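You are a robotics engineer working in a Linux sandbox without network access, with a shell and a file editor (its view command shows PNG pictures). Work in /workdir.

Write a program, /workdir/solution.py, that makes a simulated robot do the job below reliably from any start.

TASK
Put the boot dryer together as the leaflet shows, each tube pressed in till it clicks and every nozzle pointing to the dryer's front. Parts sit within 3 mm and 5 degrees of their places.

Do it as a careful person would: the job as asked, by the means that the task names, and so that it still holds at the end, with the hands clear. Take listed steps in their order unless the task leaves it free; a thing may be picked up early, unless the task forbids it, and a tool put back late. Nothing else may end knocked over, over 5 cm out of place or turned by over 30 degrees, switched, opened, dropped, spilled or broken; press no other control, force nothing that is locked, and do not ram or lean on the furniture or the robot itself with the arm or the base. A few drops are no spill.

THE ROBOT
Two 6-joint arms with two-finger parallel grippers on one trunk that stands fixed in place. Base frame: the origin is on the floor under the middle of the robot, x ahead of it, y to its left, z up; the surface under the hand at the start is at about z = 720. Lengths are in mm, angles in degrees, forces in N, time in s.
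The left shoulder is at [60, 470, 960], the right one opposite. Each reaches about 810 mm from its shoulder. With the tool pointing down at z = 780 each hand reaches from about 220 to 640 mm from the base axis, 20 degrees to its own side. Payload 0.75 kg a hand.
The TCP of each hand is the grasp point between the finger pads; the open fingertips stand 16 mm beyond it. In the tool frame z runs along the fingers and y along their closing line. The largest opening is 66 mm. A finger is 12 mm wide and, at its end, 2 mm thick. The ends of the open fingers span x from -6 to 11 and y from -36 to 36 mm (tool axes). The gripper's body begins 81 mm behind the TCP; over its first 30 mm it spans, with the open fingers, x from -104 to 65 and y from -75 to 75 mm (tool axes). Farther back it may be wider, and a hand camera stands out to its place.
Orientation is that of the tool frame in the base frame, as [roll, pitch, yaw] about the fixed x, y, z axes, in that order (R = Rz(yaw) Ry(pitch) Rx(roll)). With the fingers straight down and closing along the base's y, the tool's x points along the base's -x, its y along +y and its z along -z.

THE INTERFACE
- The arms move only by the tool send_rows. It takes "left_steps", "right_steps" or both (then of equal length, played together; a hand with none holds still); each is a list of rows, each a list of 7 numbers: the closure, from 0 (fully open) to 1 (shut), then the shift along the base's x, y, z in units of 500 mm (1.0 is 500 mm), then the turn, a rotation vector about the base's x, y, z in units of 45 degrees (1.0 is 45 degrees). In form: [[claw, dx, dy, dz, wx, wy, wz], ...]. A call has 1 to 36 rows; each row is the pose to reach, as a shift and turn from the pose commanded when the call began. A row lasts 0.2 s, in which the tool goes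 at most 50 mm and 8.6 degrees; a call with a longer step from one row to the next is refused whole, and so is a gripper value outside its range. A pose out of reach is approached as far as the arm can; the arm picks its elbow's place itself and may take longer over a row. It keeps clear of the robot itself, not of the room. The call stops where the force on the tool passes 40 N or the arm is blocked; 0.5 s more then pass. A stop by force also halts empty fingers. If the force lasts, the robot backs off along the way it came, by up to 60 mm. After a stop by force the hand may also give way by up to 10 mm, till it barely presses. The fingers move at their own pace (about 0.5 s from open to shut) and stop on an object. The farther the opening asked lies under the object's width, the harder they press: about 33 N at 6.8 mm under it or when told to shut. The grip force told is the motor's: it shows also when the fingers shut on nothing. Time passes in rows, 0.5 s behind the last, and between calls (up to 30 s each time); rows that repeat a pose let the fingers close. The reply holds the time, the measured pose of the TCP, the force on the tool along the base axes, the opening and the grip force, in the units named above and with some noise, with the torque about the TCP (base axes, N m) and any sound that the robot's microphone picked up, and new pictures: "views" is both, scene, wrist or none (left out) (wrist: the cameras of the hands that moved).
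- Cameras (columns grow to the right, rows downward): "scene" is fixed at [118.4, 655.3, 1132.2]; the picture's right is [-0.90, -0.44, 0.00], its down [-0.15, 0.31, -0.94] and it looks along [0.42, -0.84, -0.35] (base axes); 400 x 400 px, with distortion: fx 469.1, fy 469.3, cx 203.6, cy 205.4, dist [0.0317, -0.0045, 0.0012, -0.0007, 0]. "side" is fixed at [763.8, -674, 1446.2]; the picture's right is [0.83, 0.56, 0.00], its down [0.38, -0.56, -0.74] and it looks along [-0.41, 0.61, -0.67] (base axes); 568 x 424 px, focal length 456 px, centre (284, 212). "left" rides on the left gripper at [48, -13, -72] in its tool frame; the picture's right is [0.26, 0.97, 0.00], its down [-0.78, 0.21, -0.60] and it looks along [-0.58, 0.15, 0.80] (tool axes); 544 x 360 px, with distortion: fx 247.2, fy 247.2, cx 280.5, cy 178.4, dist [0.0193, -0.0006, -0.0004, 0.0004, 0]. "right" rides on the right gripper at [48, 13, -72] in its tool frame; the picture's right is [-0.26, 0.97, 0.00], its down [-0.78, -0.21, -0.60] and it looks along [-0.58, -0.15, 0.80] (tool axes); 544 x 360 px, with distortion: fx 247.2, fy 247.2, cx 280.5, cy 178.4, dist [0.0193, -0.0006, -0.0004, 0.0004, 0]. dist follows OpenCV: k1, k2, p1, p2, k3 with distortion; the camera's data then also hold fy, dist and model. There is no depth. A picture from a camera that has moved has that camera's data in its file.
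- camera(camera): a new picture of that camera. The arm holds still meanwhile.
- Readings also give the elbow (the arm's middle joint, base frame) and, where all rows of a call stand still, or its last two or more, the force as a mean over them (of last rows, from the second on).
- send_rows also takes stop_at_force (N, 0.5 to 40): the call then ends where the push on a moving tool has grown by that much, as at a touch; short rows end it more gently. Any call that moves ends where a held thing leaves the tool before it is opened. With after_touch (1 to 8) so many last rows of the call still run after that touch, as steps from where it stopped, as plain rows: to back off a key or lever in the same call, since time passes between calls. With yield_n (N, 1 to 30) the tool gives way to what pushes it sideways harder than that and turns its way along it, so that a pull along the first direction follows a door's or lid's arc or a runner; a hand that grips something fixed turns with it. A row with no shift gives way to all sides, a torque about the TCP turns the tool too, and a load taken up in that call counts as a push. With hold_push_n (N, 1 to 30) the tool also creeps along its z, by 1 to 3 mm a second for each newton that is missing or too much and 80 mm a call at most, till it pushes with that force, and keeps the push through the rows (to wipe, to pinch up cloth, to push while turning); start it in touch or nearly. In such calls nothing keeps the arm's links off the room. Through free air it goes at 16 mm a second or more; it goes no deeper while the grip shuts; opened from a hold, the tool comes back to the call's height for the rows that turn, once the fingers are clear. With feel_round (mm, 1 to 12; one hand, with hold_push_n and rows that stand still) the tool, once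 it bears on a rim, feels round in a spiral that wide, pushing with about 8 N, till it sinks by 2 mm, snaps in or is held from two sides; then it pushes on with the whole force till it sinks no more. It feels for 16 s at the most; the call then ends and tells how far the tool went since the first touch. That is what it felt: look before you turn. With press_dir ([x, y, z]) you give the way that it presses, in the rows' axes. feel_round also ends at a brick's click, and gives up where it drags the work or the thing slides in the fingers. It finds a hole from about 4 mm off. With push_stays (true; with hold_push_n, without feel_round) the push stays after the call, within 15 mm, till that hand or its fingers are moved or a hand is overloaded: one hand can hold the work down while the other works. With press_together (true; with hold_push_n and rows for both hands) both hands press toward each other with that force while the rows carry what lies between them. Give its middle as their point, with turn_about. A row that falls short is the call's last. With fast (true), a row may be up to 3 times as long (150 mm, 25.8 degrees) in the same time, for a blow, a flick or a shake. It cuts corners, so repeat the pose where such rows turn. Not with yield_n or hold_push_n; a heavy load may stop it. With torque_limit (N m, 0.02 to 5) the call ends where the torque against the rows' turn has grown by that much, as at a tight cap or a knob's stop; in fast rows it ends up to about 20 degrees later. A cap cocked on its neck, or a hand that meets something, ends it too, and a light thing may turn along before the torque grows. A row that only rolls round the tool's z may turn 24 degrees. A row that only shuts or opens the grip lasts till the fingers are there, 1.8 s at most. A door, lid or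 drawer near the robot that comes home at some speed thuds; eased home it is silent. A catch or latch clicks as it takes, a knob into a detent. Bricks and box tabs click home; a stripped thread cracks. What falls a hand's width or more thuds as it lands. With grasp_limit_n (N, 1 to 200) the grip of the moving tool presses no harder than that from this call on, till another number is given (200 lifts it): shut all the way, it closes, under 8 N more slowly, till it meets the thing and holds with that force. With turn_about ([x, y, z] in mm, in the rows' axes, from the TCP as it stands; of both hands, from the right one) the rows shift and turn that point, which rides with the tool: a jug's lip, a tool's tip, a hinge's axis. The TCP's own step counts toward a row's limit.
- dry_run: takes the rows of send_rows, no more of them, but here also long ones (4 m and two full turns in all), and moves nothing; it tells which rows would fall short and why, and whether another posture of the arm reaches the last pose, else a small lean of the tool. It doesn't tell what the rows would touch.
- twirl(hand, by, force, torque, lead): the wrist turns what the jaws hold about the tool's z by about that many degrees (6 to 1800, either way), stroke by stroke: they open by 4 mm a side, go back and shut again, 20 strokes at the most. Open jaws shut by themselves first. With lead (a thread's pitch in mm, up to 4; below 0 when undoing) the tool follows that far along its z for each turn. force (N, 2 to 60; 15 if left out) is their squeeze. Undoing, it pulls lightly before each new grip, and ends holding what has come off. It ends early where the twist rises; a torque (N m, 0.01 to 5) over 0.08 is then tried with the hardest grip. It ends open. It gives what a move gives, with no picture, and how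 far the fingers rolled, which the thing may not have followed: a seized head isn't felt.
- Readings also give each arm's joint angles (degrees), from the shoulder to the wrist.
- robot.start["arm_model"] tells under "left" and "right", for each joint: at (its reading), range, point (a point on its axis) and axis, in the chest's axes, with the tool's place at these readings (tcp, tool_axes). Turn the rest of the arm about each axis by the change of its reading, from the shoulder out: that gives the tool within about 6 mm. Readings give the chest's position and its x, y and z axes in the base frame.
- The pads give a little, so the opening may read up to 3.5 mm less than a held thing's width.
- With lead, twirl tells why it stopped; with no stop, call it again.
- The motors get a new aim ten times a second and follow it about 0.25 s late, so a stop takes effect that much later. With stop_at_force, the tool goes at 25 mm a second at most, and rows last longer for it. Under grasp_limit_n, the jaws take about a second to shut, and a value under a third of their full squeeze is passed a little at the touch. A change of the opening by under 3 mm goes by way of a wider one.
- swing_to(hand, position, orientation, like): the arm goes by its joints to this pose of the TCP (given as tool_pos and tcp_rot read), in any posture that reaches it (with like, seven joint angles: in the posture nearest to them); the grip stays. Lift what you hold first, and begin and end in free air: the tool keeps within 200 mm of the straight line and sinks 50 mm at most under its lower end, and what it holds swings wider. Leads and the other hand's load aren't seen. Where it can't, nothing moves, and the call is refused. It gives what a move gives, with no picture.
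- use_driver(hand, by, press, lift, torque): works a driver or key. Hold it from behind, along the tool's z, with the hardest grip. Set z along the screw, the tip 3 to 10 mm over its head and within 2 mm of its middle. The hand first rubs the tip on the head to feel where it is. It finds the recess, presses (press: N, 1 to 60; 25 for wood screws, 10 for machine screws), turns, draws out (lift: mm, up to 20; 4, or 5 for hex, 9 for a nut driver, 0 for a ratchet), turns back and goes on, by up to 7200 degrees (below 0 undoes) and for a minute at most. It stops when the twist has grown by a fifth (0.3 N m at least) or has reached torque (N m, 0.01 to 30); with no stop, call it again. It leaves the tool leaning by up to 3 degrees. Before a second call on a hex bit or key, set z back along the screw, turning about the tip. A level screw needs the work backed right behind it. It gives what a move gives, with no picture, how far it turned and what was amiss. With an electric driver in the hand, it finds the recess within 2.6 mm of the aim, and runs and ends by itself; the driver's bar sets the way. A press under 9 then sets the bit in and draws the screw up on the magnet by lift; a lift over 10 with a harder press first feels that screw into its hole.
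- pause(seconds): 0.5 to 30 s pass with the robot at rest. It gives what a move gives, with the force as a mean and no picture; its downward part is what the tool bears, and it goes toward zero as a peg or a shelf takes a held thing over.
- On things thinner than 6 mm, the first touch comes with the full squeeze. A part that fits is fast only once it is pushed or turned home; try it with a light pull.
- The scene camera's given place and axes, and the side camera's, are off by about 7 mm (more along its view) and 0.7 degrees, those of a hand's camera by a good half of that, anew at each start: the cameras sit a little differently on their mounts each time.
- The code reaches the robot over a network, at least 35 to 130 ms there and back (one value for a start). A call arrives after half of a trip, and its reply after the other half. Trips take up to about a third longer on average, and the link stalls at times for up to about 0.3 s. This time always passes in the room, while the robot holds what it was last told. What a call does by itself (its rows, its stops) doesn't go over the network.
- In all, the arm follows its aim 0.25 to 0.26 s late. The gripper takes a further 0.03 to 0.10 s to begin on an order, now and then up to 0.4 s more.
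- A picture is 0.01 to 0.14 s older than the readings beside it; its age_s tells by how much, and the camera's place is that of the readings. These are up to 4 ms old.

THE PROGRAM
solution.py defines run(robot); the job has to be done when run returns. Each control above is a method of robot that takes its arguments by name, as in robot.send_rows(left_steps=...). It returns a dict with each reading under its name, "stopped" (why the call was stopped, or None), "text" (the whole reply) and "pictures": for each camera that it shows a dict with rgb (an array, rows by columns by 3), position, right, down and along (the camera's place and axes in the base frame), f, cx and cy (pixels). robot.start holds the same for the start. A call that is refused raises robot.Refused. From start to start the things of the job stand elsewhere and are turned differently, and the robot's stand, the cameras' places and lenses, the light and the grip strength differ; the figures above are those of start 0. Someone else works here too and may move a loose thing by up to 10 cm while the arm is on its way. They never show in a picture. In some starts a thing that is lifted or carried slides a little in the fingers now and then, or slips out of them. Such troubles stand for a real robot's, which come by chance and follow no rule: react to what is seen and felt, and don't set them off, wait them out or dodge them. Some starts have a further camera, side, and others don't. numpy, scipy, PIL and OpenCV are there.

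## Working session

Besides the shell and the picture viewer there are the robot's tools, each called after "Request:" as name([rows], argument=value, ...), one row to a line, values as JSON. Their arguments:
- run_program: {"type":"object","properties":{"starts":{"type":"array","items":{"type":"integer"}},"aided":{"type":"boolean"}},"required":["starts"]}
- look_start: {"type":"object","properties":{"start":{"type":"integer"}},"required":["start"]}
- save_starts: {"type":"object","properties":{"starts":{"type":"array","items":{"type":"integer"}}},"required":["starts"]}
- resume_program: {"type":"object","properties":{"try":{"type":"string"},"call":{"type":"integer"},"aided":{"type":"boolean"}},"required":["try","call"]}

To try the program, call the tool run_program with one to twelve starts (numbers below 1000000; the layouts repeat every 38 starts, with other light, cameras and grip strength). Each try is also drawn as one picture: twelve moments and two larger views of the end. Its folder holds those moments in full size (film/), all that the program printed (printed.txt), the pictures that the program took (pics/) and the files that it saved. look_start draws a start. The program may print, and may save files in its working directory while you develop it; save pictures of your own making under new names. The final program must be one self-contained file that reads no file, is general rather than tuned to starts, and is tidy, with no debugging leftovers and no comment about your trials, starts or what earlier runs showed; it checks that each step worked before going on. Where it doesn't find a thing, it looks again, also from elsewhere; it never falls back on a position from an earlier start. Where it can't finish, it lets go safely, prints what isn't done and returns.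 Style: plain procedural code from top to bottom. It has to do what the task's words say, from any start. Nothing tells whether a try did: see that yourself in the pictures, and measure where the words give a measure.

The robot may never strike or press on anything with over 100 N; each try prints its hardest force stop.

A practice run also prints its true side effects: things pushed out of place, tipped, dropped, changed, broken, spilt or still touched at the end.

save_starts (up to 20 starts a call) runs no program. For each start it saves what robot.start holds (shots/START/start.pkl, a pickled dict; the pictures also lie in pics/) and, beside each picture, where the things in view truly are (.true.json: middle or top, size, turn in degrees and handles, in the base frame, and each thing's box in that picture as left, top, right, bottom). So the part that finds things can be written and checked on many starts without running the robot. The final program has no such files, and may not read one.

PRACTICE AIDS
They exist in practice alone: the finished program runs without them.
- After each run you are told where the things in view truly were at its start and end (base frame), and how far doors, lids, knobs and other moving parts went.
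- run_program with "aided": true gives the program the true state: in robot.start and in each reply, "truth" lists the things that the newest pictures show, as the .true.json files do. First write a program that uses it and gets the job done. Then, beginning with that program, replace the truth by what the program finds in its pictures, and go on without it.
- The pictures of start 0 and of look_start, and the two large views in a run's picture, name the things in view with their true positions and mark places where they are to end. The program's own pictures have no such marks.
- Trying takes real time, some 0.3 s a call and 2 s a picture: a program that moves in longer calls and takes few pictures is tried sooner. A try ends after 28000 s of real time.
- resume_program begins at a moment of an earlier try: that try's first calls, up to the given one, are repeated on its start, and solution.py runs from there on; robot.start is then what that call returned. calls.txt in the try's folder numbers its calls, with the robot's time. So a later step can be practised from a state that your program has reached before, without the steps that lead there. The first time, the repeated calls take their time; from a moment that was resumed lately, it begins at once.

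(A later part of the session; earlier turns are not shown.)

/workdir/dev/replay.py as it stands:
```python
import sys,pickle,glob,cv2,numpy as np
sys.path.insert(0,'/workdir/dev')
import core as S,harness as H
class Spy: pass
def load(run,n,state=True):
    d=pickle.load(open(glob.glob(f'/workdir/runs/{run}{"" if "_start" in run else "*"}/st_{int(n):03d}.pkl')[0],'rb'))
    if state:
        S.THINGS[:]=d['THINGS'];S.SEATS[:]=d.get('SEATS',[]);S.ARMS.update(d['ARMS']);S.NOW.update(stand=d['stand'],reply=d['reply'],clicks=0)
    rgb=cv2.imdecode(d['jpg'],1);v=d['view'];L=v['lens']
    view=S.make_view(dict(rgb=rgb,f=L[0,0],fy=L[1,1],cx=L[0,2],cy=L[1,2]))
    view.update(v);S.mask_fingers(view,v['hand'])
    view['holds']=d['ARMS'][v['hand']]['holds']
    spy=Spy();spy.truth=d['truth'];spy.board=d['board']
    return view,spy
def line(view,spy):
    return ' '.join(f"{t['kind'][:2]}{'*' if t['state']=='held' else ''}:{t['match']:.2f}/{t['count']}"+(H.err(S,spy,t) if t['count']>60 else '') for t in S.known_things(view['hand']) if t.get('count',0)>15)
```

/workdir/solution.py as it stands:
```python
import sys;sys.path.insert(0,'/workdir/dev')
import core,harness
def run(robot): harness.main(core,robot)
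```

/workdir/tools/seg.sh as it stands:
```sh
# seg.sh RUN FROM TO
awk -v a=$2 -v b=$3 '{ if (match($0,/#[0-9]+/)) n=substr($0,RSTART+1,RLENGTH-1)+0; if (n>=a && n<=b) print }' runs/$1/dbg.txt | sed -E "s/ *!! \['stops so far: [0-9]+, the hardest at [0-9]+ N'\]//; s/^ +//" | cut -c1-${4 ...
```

```bash
cd /workdir; sh tools/seg.sh 018_start69 150 230 230 | grep -v ' mv ' | head -90
```

```text
#153 look l  [0.2 0.2 0.0 -0.0 -0.0 0.0] ba:0.72/111(0,-1,-0 y0.2) lo:0.73/39 lo:0.72/72(0,-1,-1)
#155 look l  [0.1 0.6 0.7 -0.2 0.0 0.0] ba:0.71/294(1,-1,-0 y0.2) lo:0.71/48 or:0.76/257(1,-0,0 y-0.1) lo:0.50/42 or:0.66/56
#157 look l  [0.2 0.3 0.2 -0.2 0.0 0.1] ba:0.69/312(1,-1,-0 y0.2) lo:0.74/52 or:0.76/301(1,-0,0 y-0.3) lo:0.42/33 or:0.68/39
#159 look l  [0.2 0.2 0.3 -0.1 0.1 0.1] ba:0.76/215(1,-1,-0 y0.2) lo:0.78/55 or:0.89/157(1,-0,1 y-0.3) lo:0.48/24
#161 look l  [-0.1 0.2 0.2 -0.1 0.0 0.0] ba:0.74/172(1,-1,-0 y0.2) or*:0.90/114(1,-1,0 y-0.1) lo:0.60/23
#163 look l  [0.2 0.0 -0.1 0.0 0.1 0.0] ba:0.65/260(1,-1,-0 y0.2) lo:0.69/42 or*:0.75/307(1,-1,0 y0.0) lo:0.62/53
#163 look l  [0.1 0.0 -0.1 0.0 0.0 0.0] ba:0.65/261(1,-1,-0 y0.2) lo:0.69/42 or*:0.75/307(1,-1,0 y0.1) lo:0.63/53
> set_down plan(0.8 left orange@[-37.7 -45.8 58.4] h33 t80 rel10) cpu 109
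< choose_seat plan(0.8 left orange@[-37.7 -45.8 58.4] h33 t80 rel10) = [0 0]  
< choose_seat plan(0.8 left orange@[-37.7 -45.8 58.4] h33 t80 rel10) = [0 0]  
#165 look l  [0.0 0.0 0.0 0.0 0.0 0.0] or*:0.21/299(5,2,13 y6.2 t6/13)
#167 look l  [0.0 0.0 0.0 0.0 0.0 0.0] or*:0.30/289(7,1,13 y7.1 t1/13)
#167 look l  [0.0 0.0 0.0 0.0 0.0 0.0] or*:0.33/279(7,1,13 y7.1 t1/13)
#167 look l  [0.0 0.0 0.0 0.0 0.0 0.0] or*:0.33/279(7,1,13 y7.1 t1/13)
#167 look l  [0.0 0.0 0.0 0.0 0.0 0.0] or*:0.33/282(7,1,13 y7.1 t1/13)
#167 look l  [0.0 0.0 0.0 0.0 0.0 0.0] or*:0.22/263(47,8,4 y-35.3 t82/13)
#167 look l  [0.0 0.0 0.0 0.0 0.0 0.0] or*:0.24/443(7,1,8 y5.8 t26/13)
#167 look l  [0.0 0.0 0.0 0.0 0.0 0.0] or*:0.24/441(18,3,7 y4.8 t34/13)
< hover left seat[42.0 74.3 197.7] 0 = False [-1.0 1.8 55.2] 
< choose_seat plan(0.8 left orange@[-37.7 -45.8 58.4] h33 t80 rel10) = [0 0]  
< choose_seat plan(0.8 left orange@[-37.7 -45.8 58.4] h33 t80 rel10) = [0 0]  
#170 look l  [0.0 0.0 0.0 0.0 0.0 0.0] or*:0.29/297(6,0,13 y6.4 t0/13)
#170 look l  [0.0 0.0 0.0 0.0 0.0 0.0] or*:0.30/244(6,0,13 y6.4 t0/13)
#170 look l  [0.0 0.0 0.0 0.0 0.0 0.0] or*:0.30/244(6,0,13 y6.4 t0/13)
#170 look l  [0.0 0.0 0.0 0.0 0.0 0.0] or*:0.30/243(6,0,13 y6.4 t0/13)
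#170 look l  [0.0 0.0 0.0 0.0 0.0 0.0] or*:0.21/259(47,7,4 y-34.8 t82/13)
#170 look l  [0.0 0.0 0.0 0.0 0.0 0.0] or*:0.22/445(7,0,8 y5.3 t26/13)
#170 look l  [0.0 0.0 0.0 0.0 0.0 0.0] or*:0.20/436(18,2,8 y4.4 t34/13)
< hover left seat[42.0 74.3 197.7] 0 = False [0.6 0.2 50.4] 
< choose_seat plan(0.8 left orange@[-37.7 -45.8 58.4] h33 t80 rel10) = [0 0]  
< choose_seat plan(0.8 left orange@[-37.7 -45.8 58.4] h33 t80 rel10) = [0 0]  
#173 look l  [0.0 0.0 0.0 0.0 0.0 0.0] or*:0.29/277(6,1,13 y7.0 t0/12)
#173 look l  [0.0 0.0 0.0 0.0 0.0 0.0] or*:0.32/277(6,1,13 y7.0 t0/12)
#173 look l  [0.0 0.0 0.0 0.0 0.0 0.0] or*:0.32/277(6,1,13 y7.0 t0/12)
#173 look l  [0.0 0.0 0.0 0.0 0.0 0.0] or*:0.32/244(6,1,13 y7.0 t0/12)
#173 look l  [0.0 0.0 0.0 0.0 0.0 0.0] or*:0.21/264(47,8,4 y-35.3 t82/12)
#173 look l  [0.0 0.0 0.0 0.0 0.0 0.0] or*:0.23/437(18,3,8 y4.9 t34/12)
#173 look l  [0.0 0.0 0.0 0.0 0.0 0.0] or*:0.25/438(15,3,7 y5.8 t26/12)
< hover left seat[42.0 74.3 197.7] 0 = False [-0.5 0.0 49.4] 
< choose_seat plan(0.8 left orange@[-37.7 -45.8 58.4] h33 t80 rel10) = [0 1]  
< choose_seat plan(0.8 left orange@[-37.7 -45.8 58.4] h33 t80 rel10) = [0 1]  
#175 look l  [0.0 0.0 0.0 0.0 0.0 0.0] or*:0.29/280(5,3,13 y6.7 t2/12)
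#177 look l  [0.0 0.0 0.0 0.0 0.0 0.0] or*:0.31/284(6,1,13 y6.6 t0/13)
#177 look l  [0.0 0.0 0.0 0.0 0.0 0.0] or*:0.29/240(6,1,13 y6.6 t0/13)
#177 look l  [0.0 0.0 0.0 0.0 0.0 0.0] or*:0.29/240(6,1,13 y6.6 t0/13)
#177 look l  [0.0 0.0 0.0 0.0 0.0 0.0] or*:0.26/235(6,1,13 y6.6 t0/13)
#177 look l  [0.0 0.0 0.0 0.0 0.0 0.0] or*:0.16/411(17,5,7 y4.5 t34/13)
#177 look l  [0.0 0.0 0.0 0.0 0.0 0.0] or*:0.25/446(6,1,8 y5.5 t26/13)
#177 look l  [0.0 0.0 0.0 0.0 0.0 0.0] or*:0.20/406(28,9,6 y3.2 t42/13)
< hover left seat[42.0 74.3 197.7] 10 = False [-1.2 3.1 49.3] 
< choose_seat plan(0.8 left orange@[-37.7 -45.8 58.4] h33 t80 rel10) = [0 35]  
< choose_seat plan(0.8 left orange@[-37.7 -45.8 58.4] h33 t80 rel10) = [0 35]  
#180 look l  [0.0 0.0 0.0 0.0 0.0 0.0] or*:0.28/280(7,-1,13 y7.2 t0/12)
#180 look l  [0.0 0.0 0.0 0.0 0.0 0.0] or*:0.35/249(7,-1,13 y7.2 t0/12)
#180 look l  [0.0 0.0 0.0 0.0 0.0 0.0] or*:0.35/249(7,-1,13 y7.2 t0/12)
#180 look l  [0.0 0.0 0.0 0.0 0.0 0.0] or*:0.32/236(7,-1,13 y7.2 t0/12)
#180 look l  [0.0 0.0 0.0 0.0 0.0 0.0] or*:0.24/322(47,-1,3 y-36.4 t82/12)
#180 look l  [0.0 0.0 0.0 0.0 0.0 0.0] or*:0.26/326(54,-1,-0 y-74.7 t90/12)
#180 look l  [0.0 0.0 0.0 0.0 0.0 0.0] or*:0.24/440(7,-1,8 y5.8 t26/12)
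< hover left seat[42.0 74.3 197.7] 350 = False [-0.7 -1.0 50.1] 
< choose_seat plan(0.8 left orange@[-37.7 -45.8 58.4] h33 t80 rel10) = [5 0]  
#182 look l UNSURE [0.0 0.0 0.0 0.0 0.0 0.0] ba:0.26/50 or*:0.30/275(5,3,13 y6.9 t12/13) lo:0.26/50
#184 look l  [-0.3 0.1 -0.2 -0.0 0.0 0.0] ba:0.59/128(1,-1,-0 y0.2) lo:0.67/39 sh:0.70/66(0,-1,-0) or*:0.35/284(7,0,13 y7.3 t0/12) lo:0.27/39
#184 look l  [-0.2 0.1 -0.3 -0.0 0.0 0.0] ba:0.60/128(1,-1,-0 y0.1) lo:0.68/39 sh:0.74/66(0,-1,-0) or*:0.34/279(7,0,13 y7.3 t0/12) lo:0.27/39
#184 look l  [-0.2 0.1 -0.3 -0.0 0.0 0.0] ba:0.60/128(1,-1,-0 y0.1) lo:0.68/39 sh:0.74/66(0,-1,-0) or*:0.34/279(7,0,13 y7.3 t0/12) lo:0.27/39
#184 look l  [-0.2 0.1 -0.3 -0.0 0.0 0.0] ba:0.60/128(1,-1,-0 y0.1) lo:0.68/39 sh:0.74/66(0,-1,-0) or*:0.34/281(7,0,13 y7.3 t0/12) lo:0.27/39
#184 look l  [-0.2 0.1 -0.3 -0.0 0.0 0.0] ba:0.73/101(1,-1,-0 y0.1) lo:0.69/39 sh:0.74/66(0,-1,-0) or*:0.18/423(19,2,7 y5.0 t34/12)
#184 look l  [-0.2 0.1 -0.3 -0.0 0.0 0.0] ba:0.73/101(1,-1,-0 y0.1) lo:0.69/39 sh:0.74/66(0,-1,-0) or*:0.24/448(8,0,8 y6.0 t26/12)
#184 look l  [-0.2 0.1 -0.2 -0.0 0.0 0.0] ba:0.56/141(1,-1,-0 y0.1) lo:0.69/39 sh:0.74/67(0,-1,-0) or*:0.22/340(51,8,1 y-16.0 t74/12) lo:0.25/52
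< hover left seat[-39.5 44.1 57.6] 0 = False [0.6 1.1 51.6] 
< choose_seat plan(0.8 left orange@[-37.7 -45.8 58.4] h33 t80 rel10) = [4 34]  
#186 look l  [0.0 -0.0 -0.0 -0.0 0.0 -0.0] ba:0.58/122(1,-1,-0 y0.2) lo:0.53/55 or*:0.29/276(7,-0,13 y6.5 t5/12) lo:0.61/67(0,-1,-1)
#188 look l  [0.1 0.0 -0.3 -0.0 0.0 0.0] ba:0.63/154(1,-1,-0 y0.2) lo:0.52/52 or*:0.30/286(7,-1,13 y6.9 t1/12) lo:0.65/59
#188 look l  [0.0 0.0 -0.3 -0.0 0.0 -0.0] ba:0.63/155(1,-1,-0 y0.2) lo:0.52/53 or*:0.30/253(7,-1,13 y6.9 t1/12) lo:0.65/59
#188 look l  [0.0 0.0 -0.3 -0.0 0.0 -0.0] ba:0.63/155(1,-1,-0 y0.2) lo:0.52/53 or*:0.30/253(7,-1,13 y6.9 t1/12) lo:0.65/59
#188 look l  [0.0 0.0 -0.3 -0.0 0.0 -0.0] ba:0.63/154(1,-1,-0 y0.2) lo:0.53/52 or*:0.31/253(7,-1,13 y6.9 t1/12) lo:0.65/59
#188 look l  [0.0 0.0 -0.3 -0.0 0.0 -0.0] ba:0.69/142(1,-1,-0 y0.2) lo:0.68/40 or*:0.24/440(19,-3,7 y4.5 t34/12) lo:0.65/59
#188 look l  [0.0 0.0 -0.3 -0.0 0.0 -0.0] ba:0.69/141(1,-1,-0 y0.2) lo:0.70/39 or*:0.26/445(8,-1,8 y5.5 t26/12) lo:0.65/59
#188 look l  [0.0 0.0 -0.3 -0.0 0.0 -0.0] ba:0.63/154(1,-1,-0 y0.2) lo:0.53/52 or*:0.30/280(6,-1,15 y6.9 t6/12) lo:0.65/59
< hover left seat[-39.1 -46.0 57.6] 340 = False [-0.6 -1.5 56.4] 
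< choose_seat plan(0.8 left orange@[-37.7 -45.8 58.4] h33 t80 rel10) = [4 35]  
#190 look l  [-0.2 0.1 -0.4 -0.0 0.1 0.0] ba:0.65/174(1,-1,-0 y0.2) lo:0.65/65(1,-1,-1) or*:0.33/277(7,-1,13 y6.9 t1/13) lo:0.62/81(0,-1,-1)
#192 look l  [-0.1 -0.0 -0.0 -0.0 -0.0 0.0] ba:0.62/210(1,-1,-0 y0.1) lo:0.52/65(1,-1,-1) or*:0.30/284(7,-1,13 y6.4 t0/12) lo:0.61/66(1,-1,-1)
#192 look l  [-0.0 -0.0 -0.0 -0.0 -0.0 0.0] ba:0.65/198(1,-1,-0 y0.1) lo:0.60/54 or*:0.31/255(7,-1,13 y6.4 t0/12) lo:0.62/66(1,-1,-1)
#192 look l  [-0.0 -0.0 -0.0 -0.0 -0.0 0.0] ba:0.65/198(1,-1,-0 y0.1) lo:0.60/54 or*:0.31/255(7,-1,13 y6.4 t0/12) lo:0.62/66(1,-1,-1)
#192 look l  [-0.0 -0.0 -0.0 -0.0 -0.0 0.0] ba:0.65/198(1,-1,-0 y0.1) lo:0.60/54 or*:0.33/285(7,-1,13 y6.4 t0/12) lo:0.62/66(1,-1,-1)
#192 look l  [-0.0 -0.0 -0.0 -0.0 -0.0 0.0] ba:0.66/190(1,-1,-0 y0.1) lo:0.65/46 or*:0.25/442(15,-1,8 y4.3 t34/12) lo:0.62/66(1,-1,-1)
#192 look l  [-0.0 -0.0 -0.0 -0.0 -0.0 0.0] ba:0.66/189(1,-1,-0 y0.1) lo:0.64/45 or*:0.25/449(7,-1,8 y5.2 t26/12) lo:0.62/66(1,-1,-1)
#192 look l  [-0.0 -0.0 -0.0 -0.0 -0.0 0.0] ba:0.67/189(1,-1,-0 y0.1) lo:0.66/45 or*:0.25/450(13,-1,13 y5.8 t18/12) lo:0.62/66(1,-1,-1)
< hover left seat[-39.1 -46.0 57.6] 350 = False [-0.3 1.1 52.0] 
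```

```bash
cd /workdir; cat tools/ov.py tools/zoom.py; for s in 38 44 72 68 69 42; do echo == $s; grep UNSURE runs/018_start$s/dbg.txt | cut -c1-220; done
```

```text
import sys,cv2,numpy as np,glob
d=sys.argv[1];ims=[cv2.imread(glob.glob(f'runs/{d}{"" if "_start" in d else "*"}/ov_{int(n):03d}.jpg')[0]) for n in sys.argv[2:]]
if len(ims)%2: ims.append(ims[0]*0)
cv2.imwrite('v/o.jpg',np.vstack([np.hstack(ims[i:i+2]) for i in range(0,len(ims),2)]),[1,92])
import sys;sys.path.insert(0,'/workdir/dev')
from replay import *
from core import *
ims=[]
for a in sys.argv[1:]:
    run,n=a.split(':');v,spy=load(run,n);learn_from(v);print(a,line(v,spy))
    things=known_things(v['hand']);lines=seen_outlines(v,[(t['kind'],v['mount']@t['grip'] if t is v['holds'] else v['camera']@t['pose']) for t in things])
    s=2.6;im=cv2.resize(((v['rgb'][:,:,::-1]/255.)**.7*255).astype(np.uint8),None,fx=s,fy=s,interpolation=cv2.INTER_CUBIC)
    for l in lines:
        o,w=match_edges(v,l,1.5)
        for p,ww in zip(project(v,l['at']),w): cv2.circle(im,tuple(int(x) for x in np.round((p+.5)*s-.5)),1,(0,255,0) if ww>.4 else (255,0,255),-1)
    ims.append(im[:,int(120*s):int(430*s)])
if len(ims)%2: ims.append(ims[0]*0)
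cv2.imwrite('v/o.jpg',np.vstack([np.hstack(ims[i:i+2]) for i in range(0,len(ims),2)]),[1,92])
== 38
   #16 look r UNSURE [0.0 0.0 0.0 0.0 0.0 0.0] 
   #30 look r UNSURE [0.0 0.0 0.0 0.0 0.0 0.0] lo:0.39/32 lo*:0.39/182(0,0,5 t11/10)
   #75 look l UNSURE [0.0 0.0 0.0 0.0 0.0 0.0] ba:0.38/86(0,-0,-0 y0.2) lo*:0.76/189(0,0,-2) lo:0.61/27
   #75 look l UNSURE [0.0 0.0 0.0 0.0 0.0 0.0] ba:0.37/84(0,-0,-0 y0.2) lo*:0.76/189(0,0,-2) lo:0.64/26
   #75 look l UNSURE [0.0 0.0 0.0 0.0 0.0 0.0] ba:0.37/89(0,-0,-0 y0.2) lo*:0.76/189(0,0,-2) lo:0.61/27
== 44
   #184 look r UNSURE [0.0 0.0 0.0 0.0 0.0 0.0] bo:0.19/58 ba:0.18/197(-0,1,0 y0.1) lo:0.33/17 sh:0.75/22 te:0.07/108(-0,-0,0 y2.1) or*:0.03/83(0,-0,-3 y1.9) te:0.62/44
   #184 look r UNSURE [0.0 0.0 0.0 0.0 0.0 0.0] bo:0.19/58 ba:0.18/197(-0,1,0 y0.1) lo:0.33/17 sh:0.75/22 te:0.07/108(-0,-0,0 y2.1) or*:0.03/83(0,-0,-3 y1.9) te:0.62/44
   #184 look r UNSURE [0.0 0.0 0.0 0.0 0.0 0.0] bo:0.41/149 ba:0.18/197(-0,1,0 y0.1) lo:0.33/17 sh:0.77/22 te:0.08/108(-0,-0,0 y2.1) or*:0.10/75(0,-0,-3 y1.9) te:0.63/45
   #184 look r UNSURE [0.0 0.0 0.0 0.0 0.0 0.0] bo:0.50/286 ba:0.19/196(-0,1,0 y0.1) lo:0.34/17 sh:0.78/22 te:0.09/109(-0,-0,0 y2.1) or*:0.32/220(0,36,-30 y-175.9 t146/0) te:0.63/45
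   #184 look r UNSURE [0.0 0.0 0.0 0.0 0.0 0.0] bo:0.54/253 ba:0.19/196(-0,1,0 y0.1) lo:0.34/17 sh:0.78/22 te:0.09/109(-0,-0,0 y2.1) or*:0.30/250(0,43,-22 y-175.2 t130/0) te:0.63/45
   #184 look r UNSURE [0.0 0.0 0.0 0.0 0.0 0.0] bo:0.55/249 ba:0.19/195(-0,1,0 y0.1) lo:0.34/17 sh:0.78/22 te:0.08/109(-0,-0,0 y2.1) or*:0.28/263(0,45,-18 y-174.7 t122/0) te:0.63/45
== 72
   #151 look r UNSURE [0.0 0.0 0.0 0.0 0.0 0.0] bo:0.69/127 or:0.22/317(1,2,-0 y-1.0 t1/0) te:0.53/184(1,0,0 y-3.5)
   #276 look l UNSURE [0.0 0.0 0.0 0.0 0.0 0.0] sh*:0.69/179(0,-1,-1)
== 68
   #262 look l UNSURE [0.0 0.0 0.0 0.0 0.0 0.0] sh*:0.61/183(0,-1,-0)
   #262 look l UNSURE [0.0 0.0 0.0 0.0 0.0 0.0] sh*:0.61/191(0,-1,-0)
== 69
   #182 look l UNSURE [0.0 0.0 0.0 0.0 0.0 0.0] ba:0.26/50 or*:0.30/275(5,3,13 y6.9 t12/13) lo:0.26/50
   #219 look l UNSURE [0.0 0.0 0.0 0.0 0.0 0.0] bo:0.87/64 sh:0.52/60 or:0.12/322(-13,5,8 y-55.4 t80/135) sh:0.62/38
   #219 look l UNSURE [0.0 0.0 0.0 0.0 0.0 0.0] bo:0.87/64 sh:0.52/60 or:0.14/318(-13,5,8 y-55.4 t80/135) sh:0.63/38
   #219 look l UNSURE [0.0 0.0 0.0 0.0 0.0 0.0] bo:0.87/64 sh:0.52/60 or:0.19/199(-13,5,8 y-55.4 t80/135) sh:0.63/38
   #243 look l UNSURE [0.0 0.0 0.0 0.0 0.0 0.0] or*:0.70/291(0,-1,-2 y171.0 t135/134)
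   #245 look l UNSURE [0.0 0.0 0.0 0.0 0.0 0.0] or*:0.70/286(1,-1,-2 y170.7 t135/135)
   #320 look r UNSURE [0.0 0.0 0.0 0.0 0.0 0.0] bo:0.66/189 ba:0.03/82(1,-1,-0 y-0.0) te:0.03/88(-0,-0,-0 y0.7) sh:0.04/21 or*:0.23/94(0,0,-2 y0.1) te:0.74/21
   #415 look l UNSURE [0.0 0.0 0.0 0.0 0.0 0.0] ba:0.28/20 sh*:0.58/184(0,-0,-0)
   #415 look l UNSURE [0.0 0.0 0.0 0.0 0.0 0.0] ba:0.28/20 sh*:0.58/184(0,-0,-0)
   #415 look l UNSURE [0.0 0.0 0.0 0.0 0.0 0.0] ba:0.28/20 sh*:0.58/184(0,-0,-0)
== 42
   #276 look l UNSURE [0.0 0.0 0.0 0.0 0.0 0.0] sh*:0.69/214(-1,0,0)
```

```bash
cd /workdir; python tools/ov.py 018_start69 163 165 167 219; cp v/o.jpg v/o1.jpg; python - <<'EOF'
import cv2,numpy as np
ims=[cv2.imread(f'/workdir/runs/018_start{s}/ov_{n:03d}.jpg') for s,n in ((44,184),(69,320),(72,151),(38,30))]
cv2.imwrite('/workdir/v/o2.jpg',np.vstack([np.hstack(ims[:2]),np.hstack(ims[2:])]))
EOF
cat dev/replay.py
```

```text
import sys,pickle,glob,cv2,numpy as np
sys.path.insert(0,'/workdir/dev')
import core as S,harness as H
class Spy: pass
def load(run,n,state=True):
    d=pickle.load(open(glob.glob(f'/workdir/runs/{run}{"" if "_start" in run else "*"}/st_{int(n):03d}.pkl')[0],'rb'))
    if state:
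        S.THINGS[:]=d['THINGS'];S.SEATS[:]=d.get('SEATS',[]);S.ARMS.update(d['ARMS']);S.NOW.update(stand=d['stand'],reply=d['reply'],clicks=0)
    rgb=cv2.imdecode(d['jpg'],1);v=d['view'];L=v['lens']
    view=S.make_view(dict(rgb=rgb,f=L[0,0],fy=L[1,1],cx=L[0,2],cy=L[1,2]))
    view.update(v);S.mask_fingers(view,v['hand'])
    view['holds']=d['ARMS'][v['hand']]['holds']
    spy=Spy();spy.truth=d['truth'];spy.board=d['board']
    return view,spy
def line(view,spy):
    return ' '.join(f"{t['kind'][:2]}{'*' if t['state']=='held' else ''}:{t['match']:.2f}/{t['count']}"+(H.err(S,spy,t) if t['count']>60 else '') for t in S.known_things(view['hand']) if t.get('count',0)>15)
```

View /workdir/v/o1.jpg

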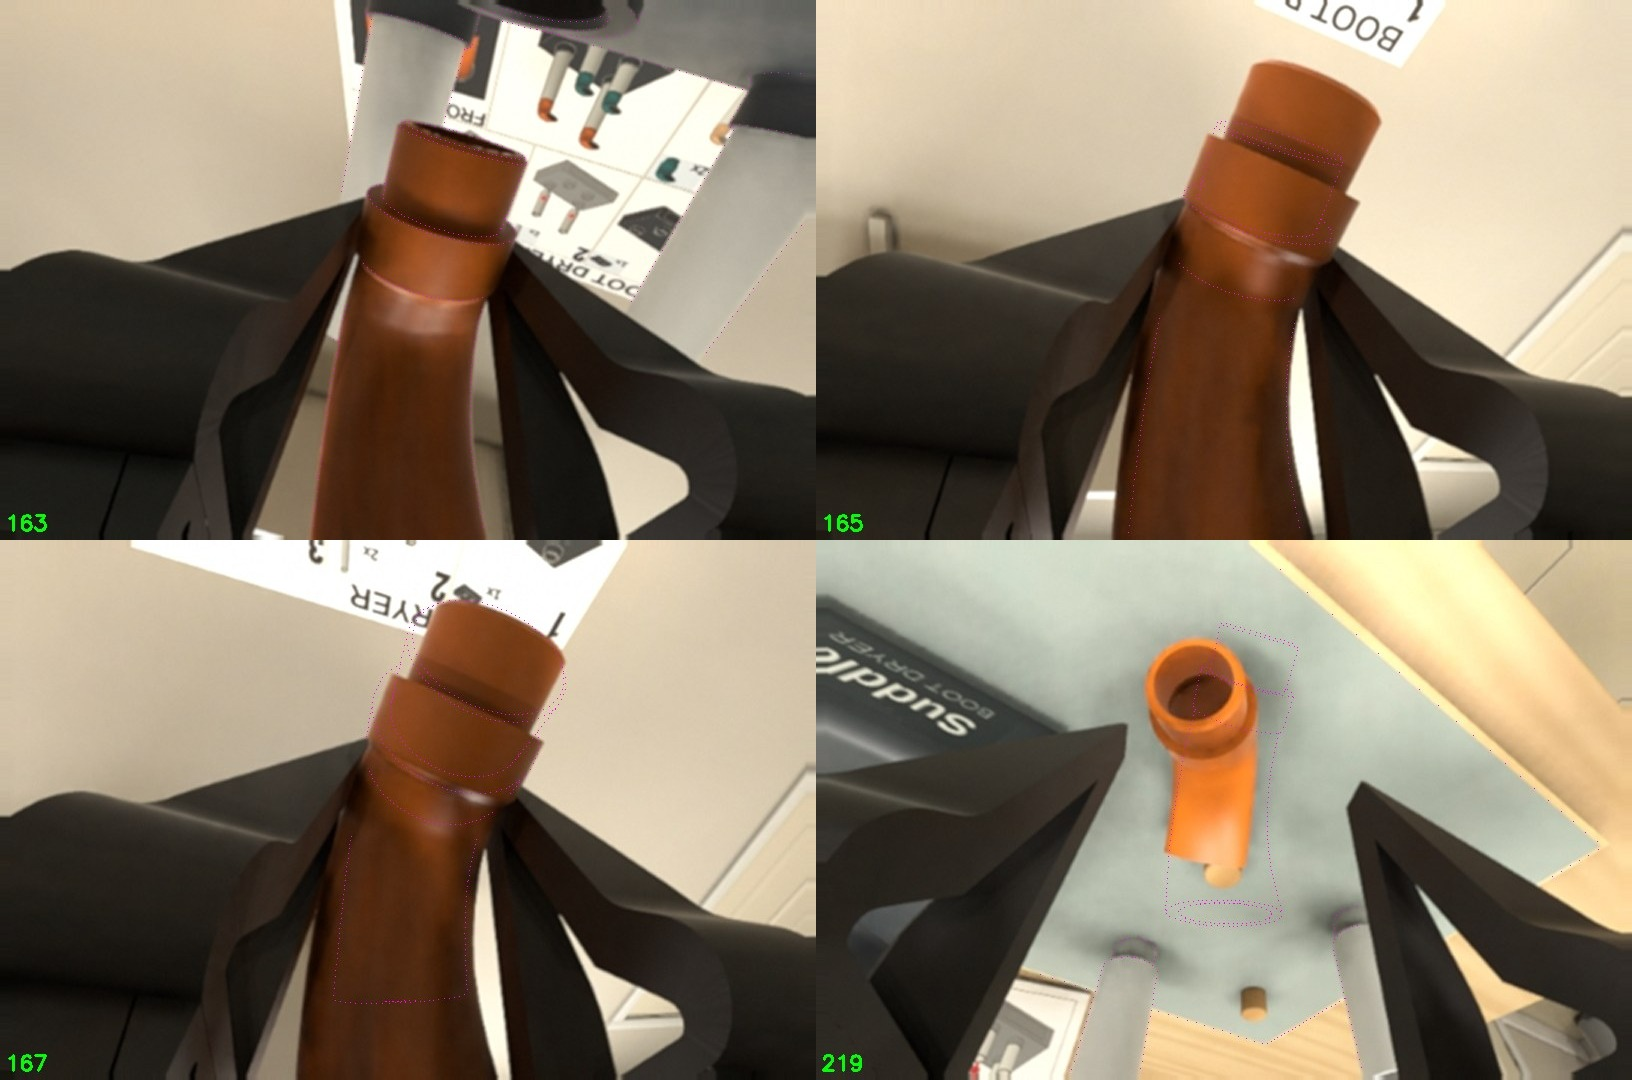

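View /workdir/v/o2.jpg

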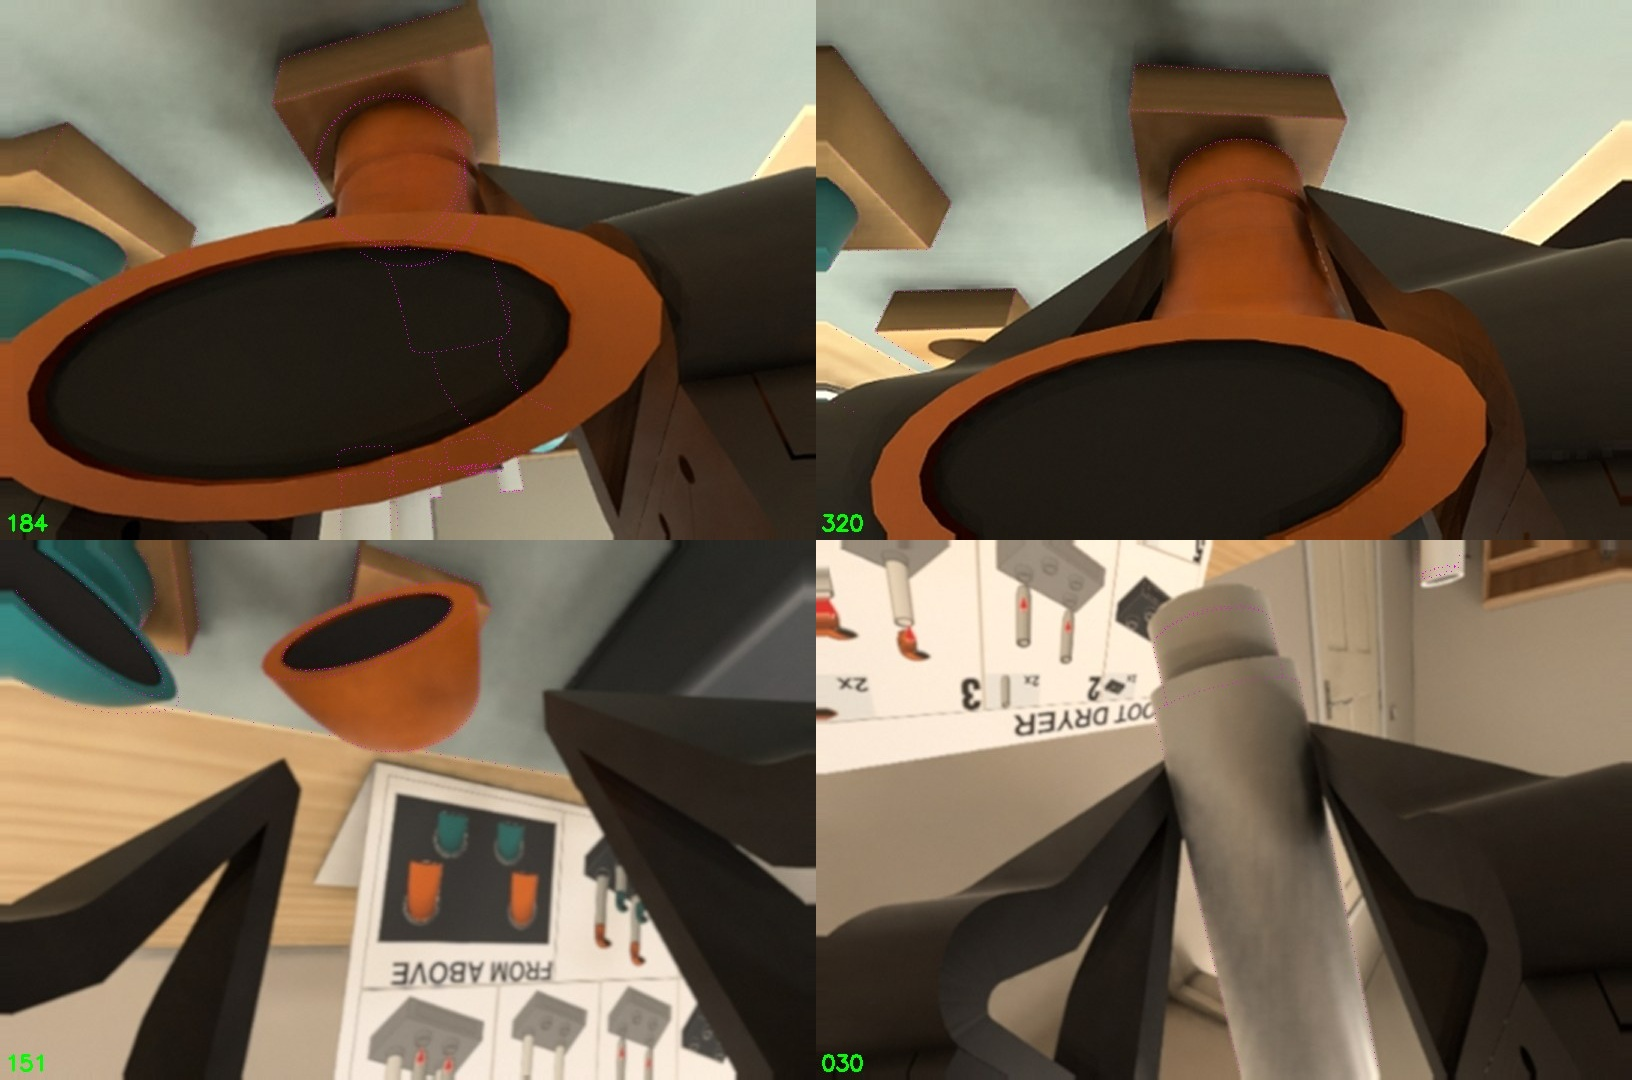

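```bash
cd /workdir; cp solution.py dev/stub.py; cp dev/core.py solution.py; rm -rf src_v5; cp -r src src_v5; python -c "import solution"; wc solution.py
```

```text
 1707 10602 82666 solution.py
```

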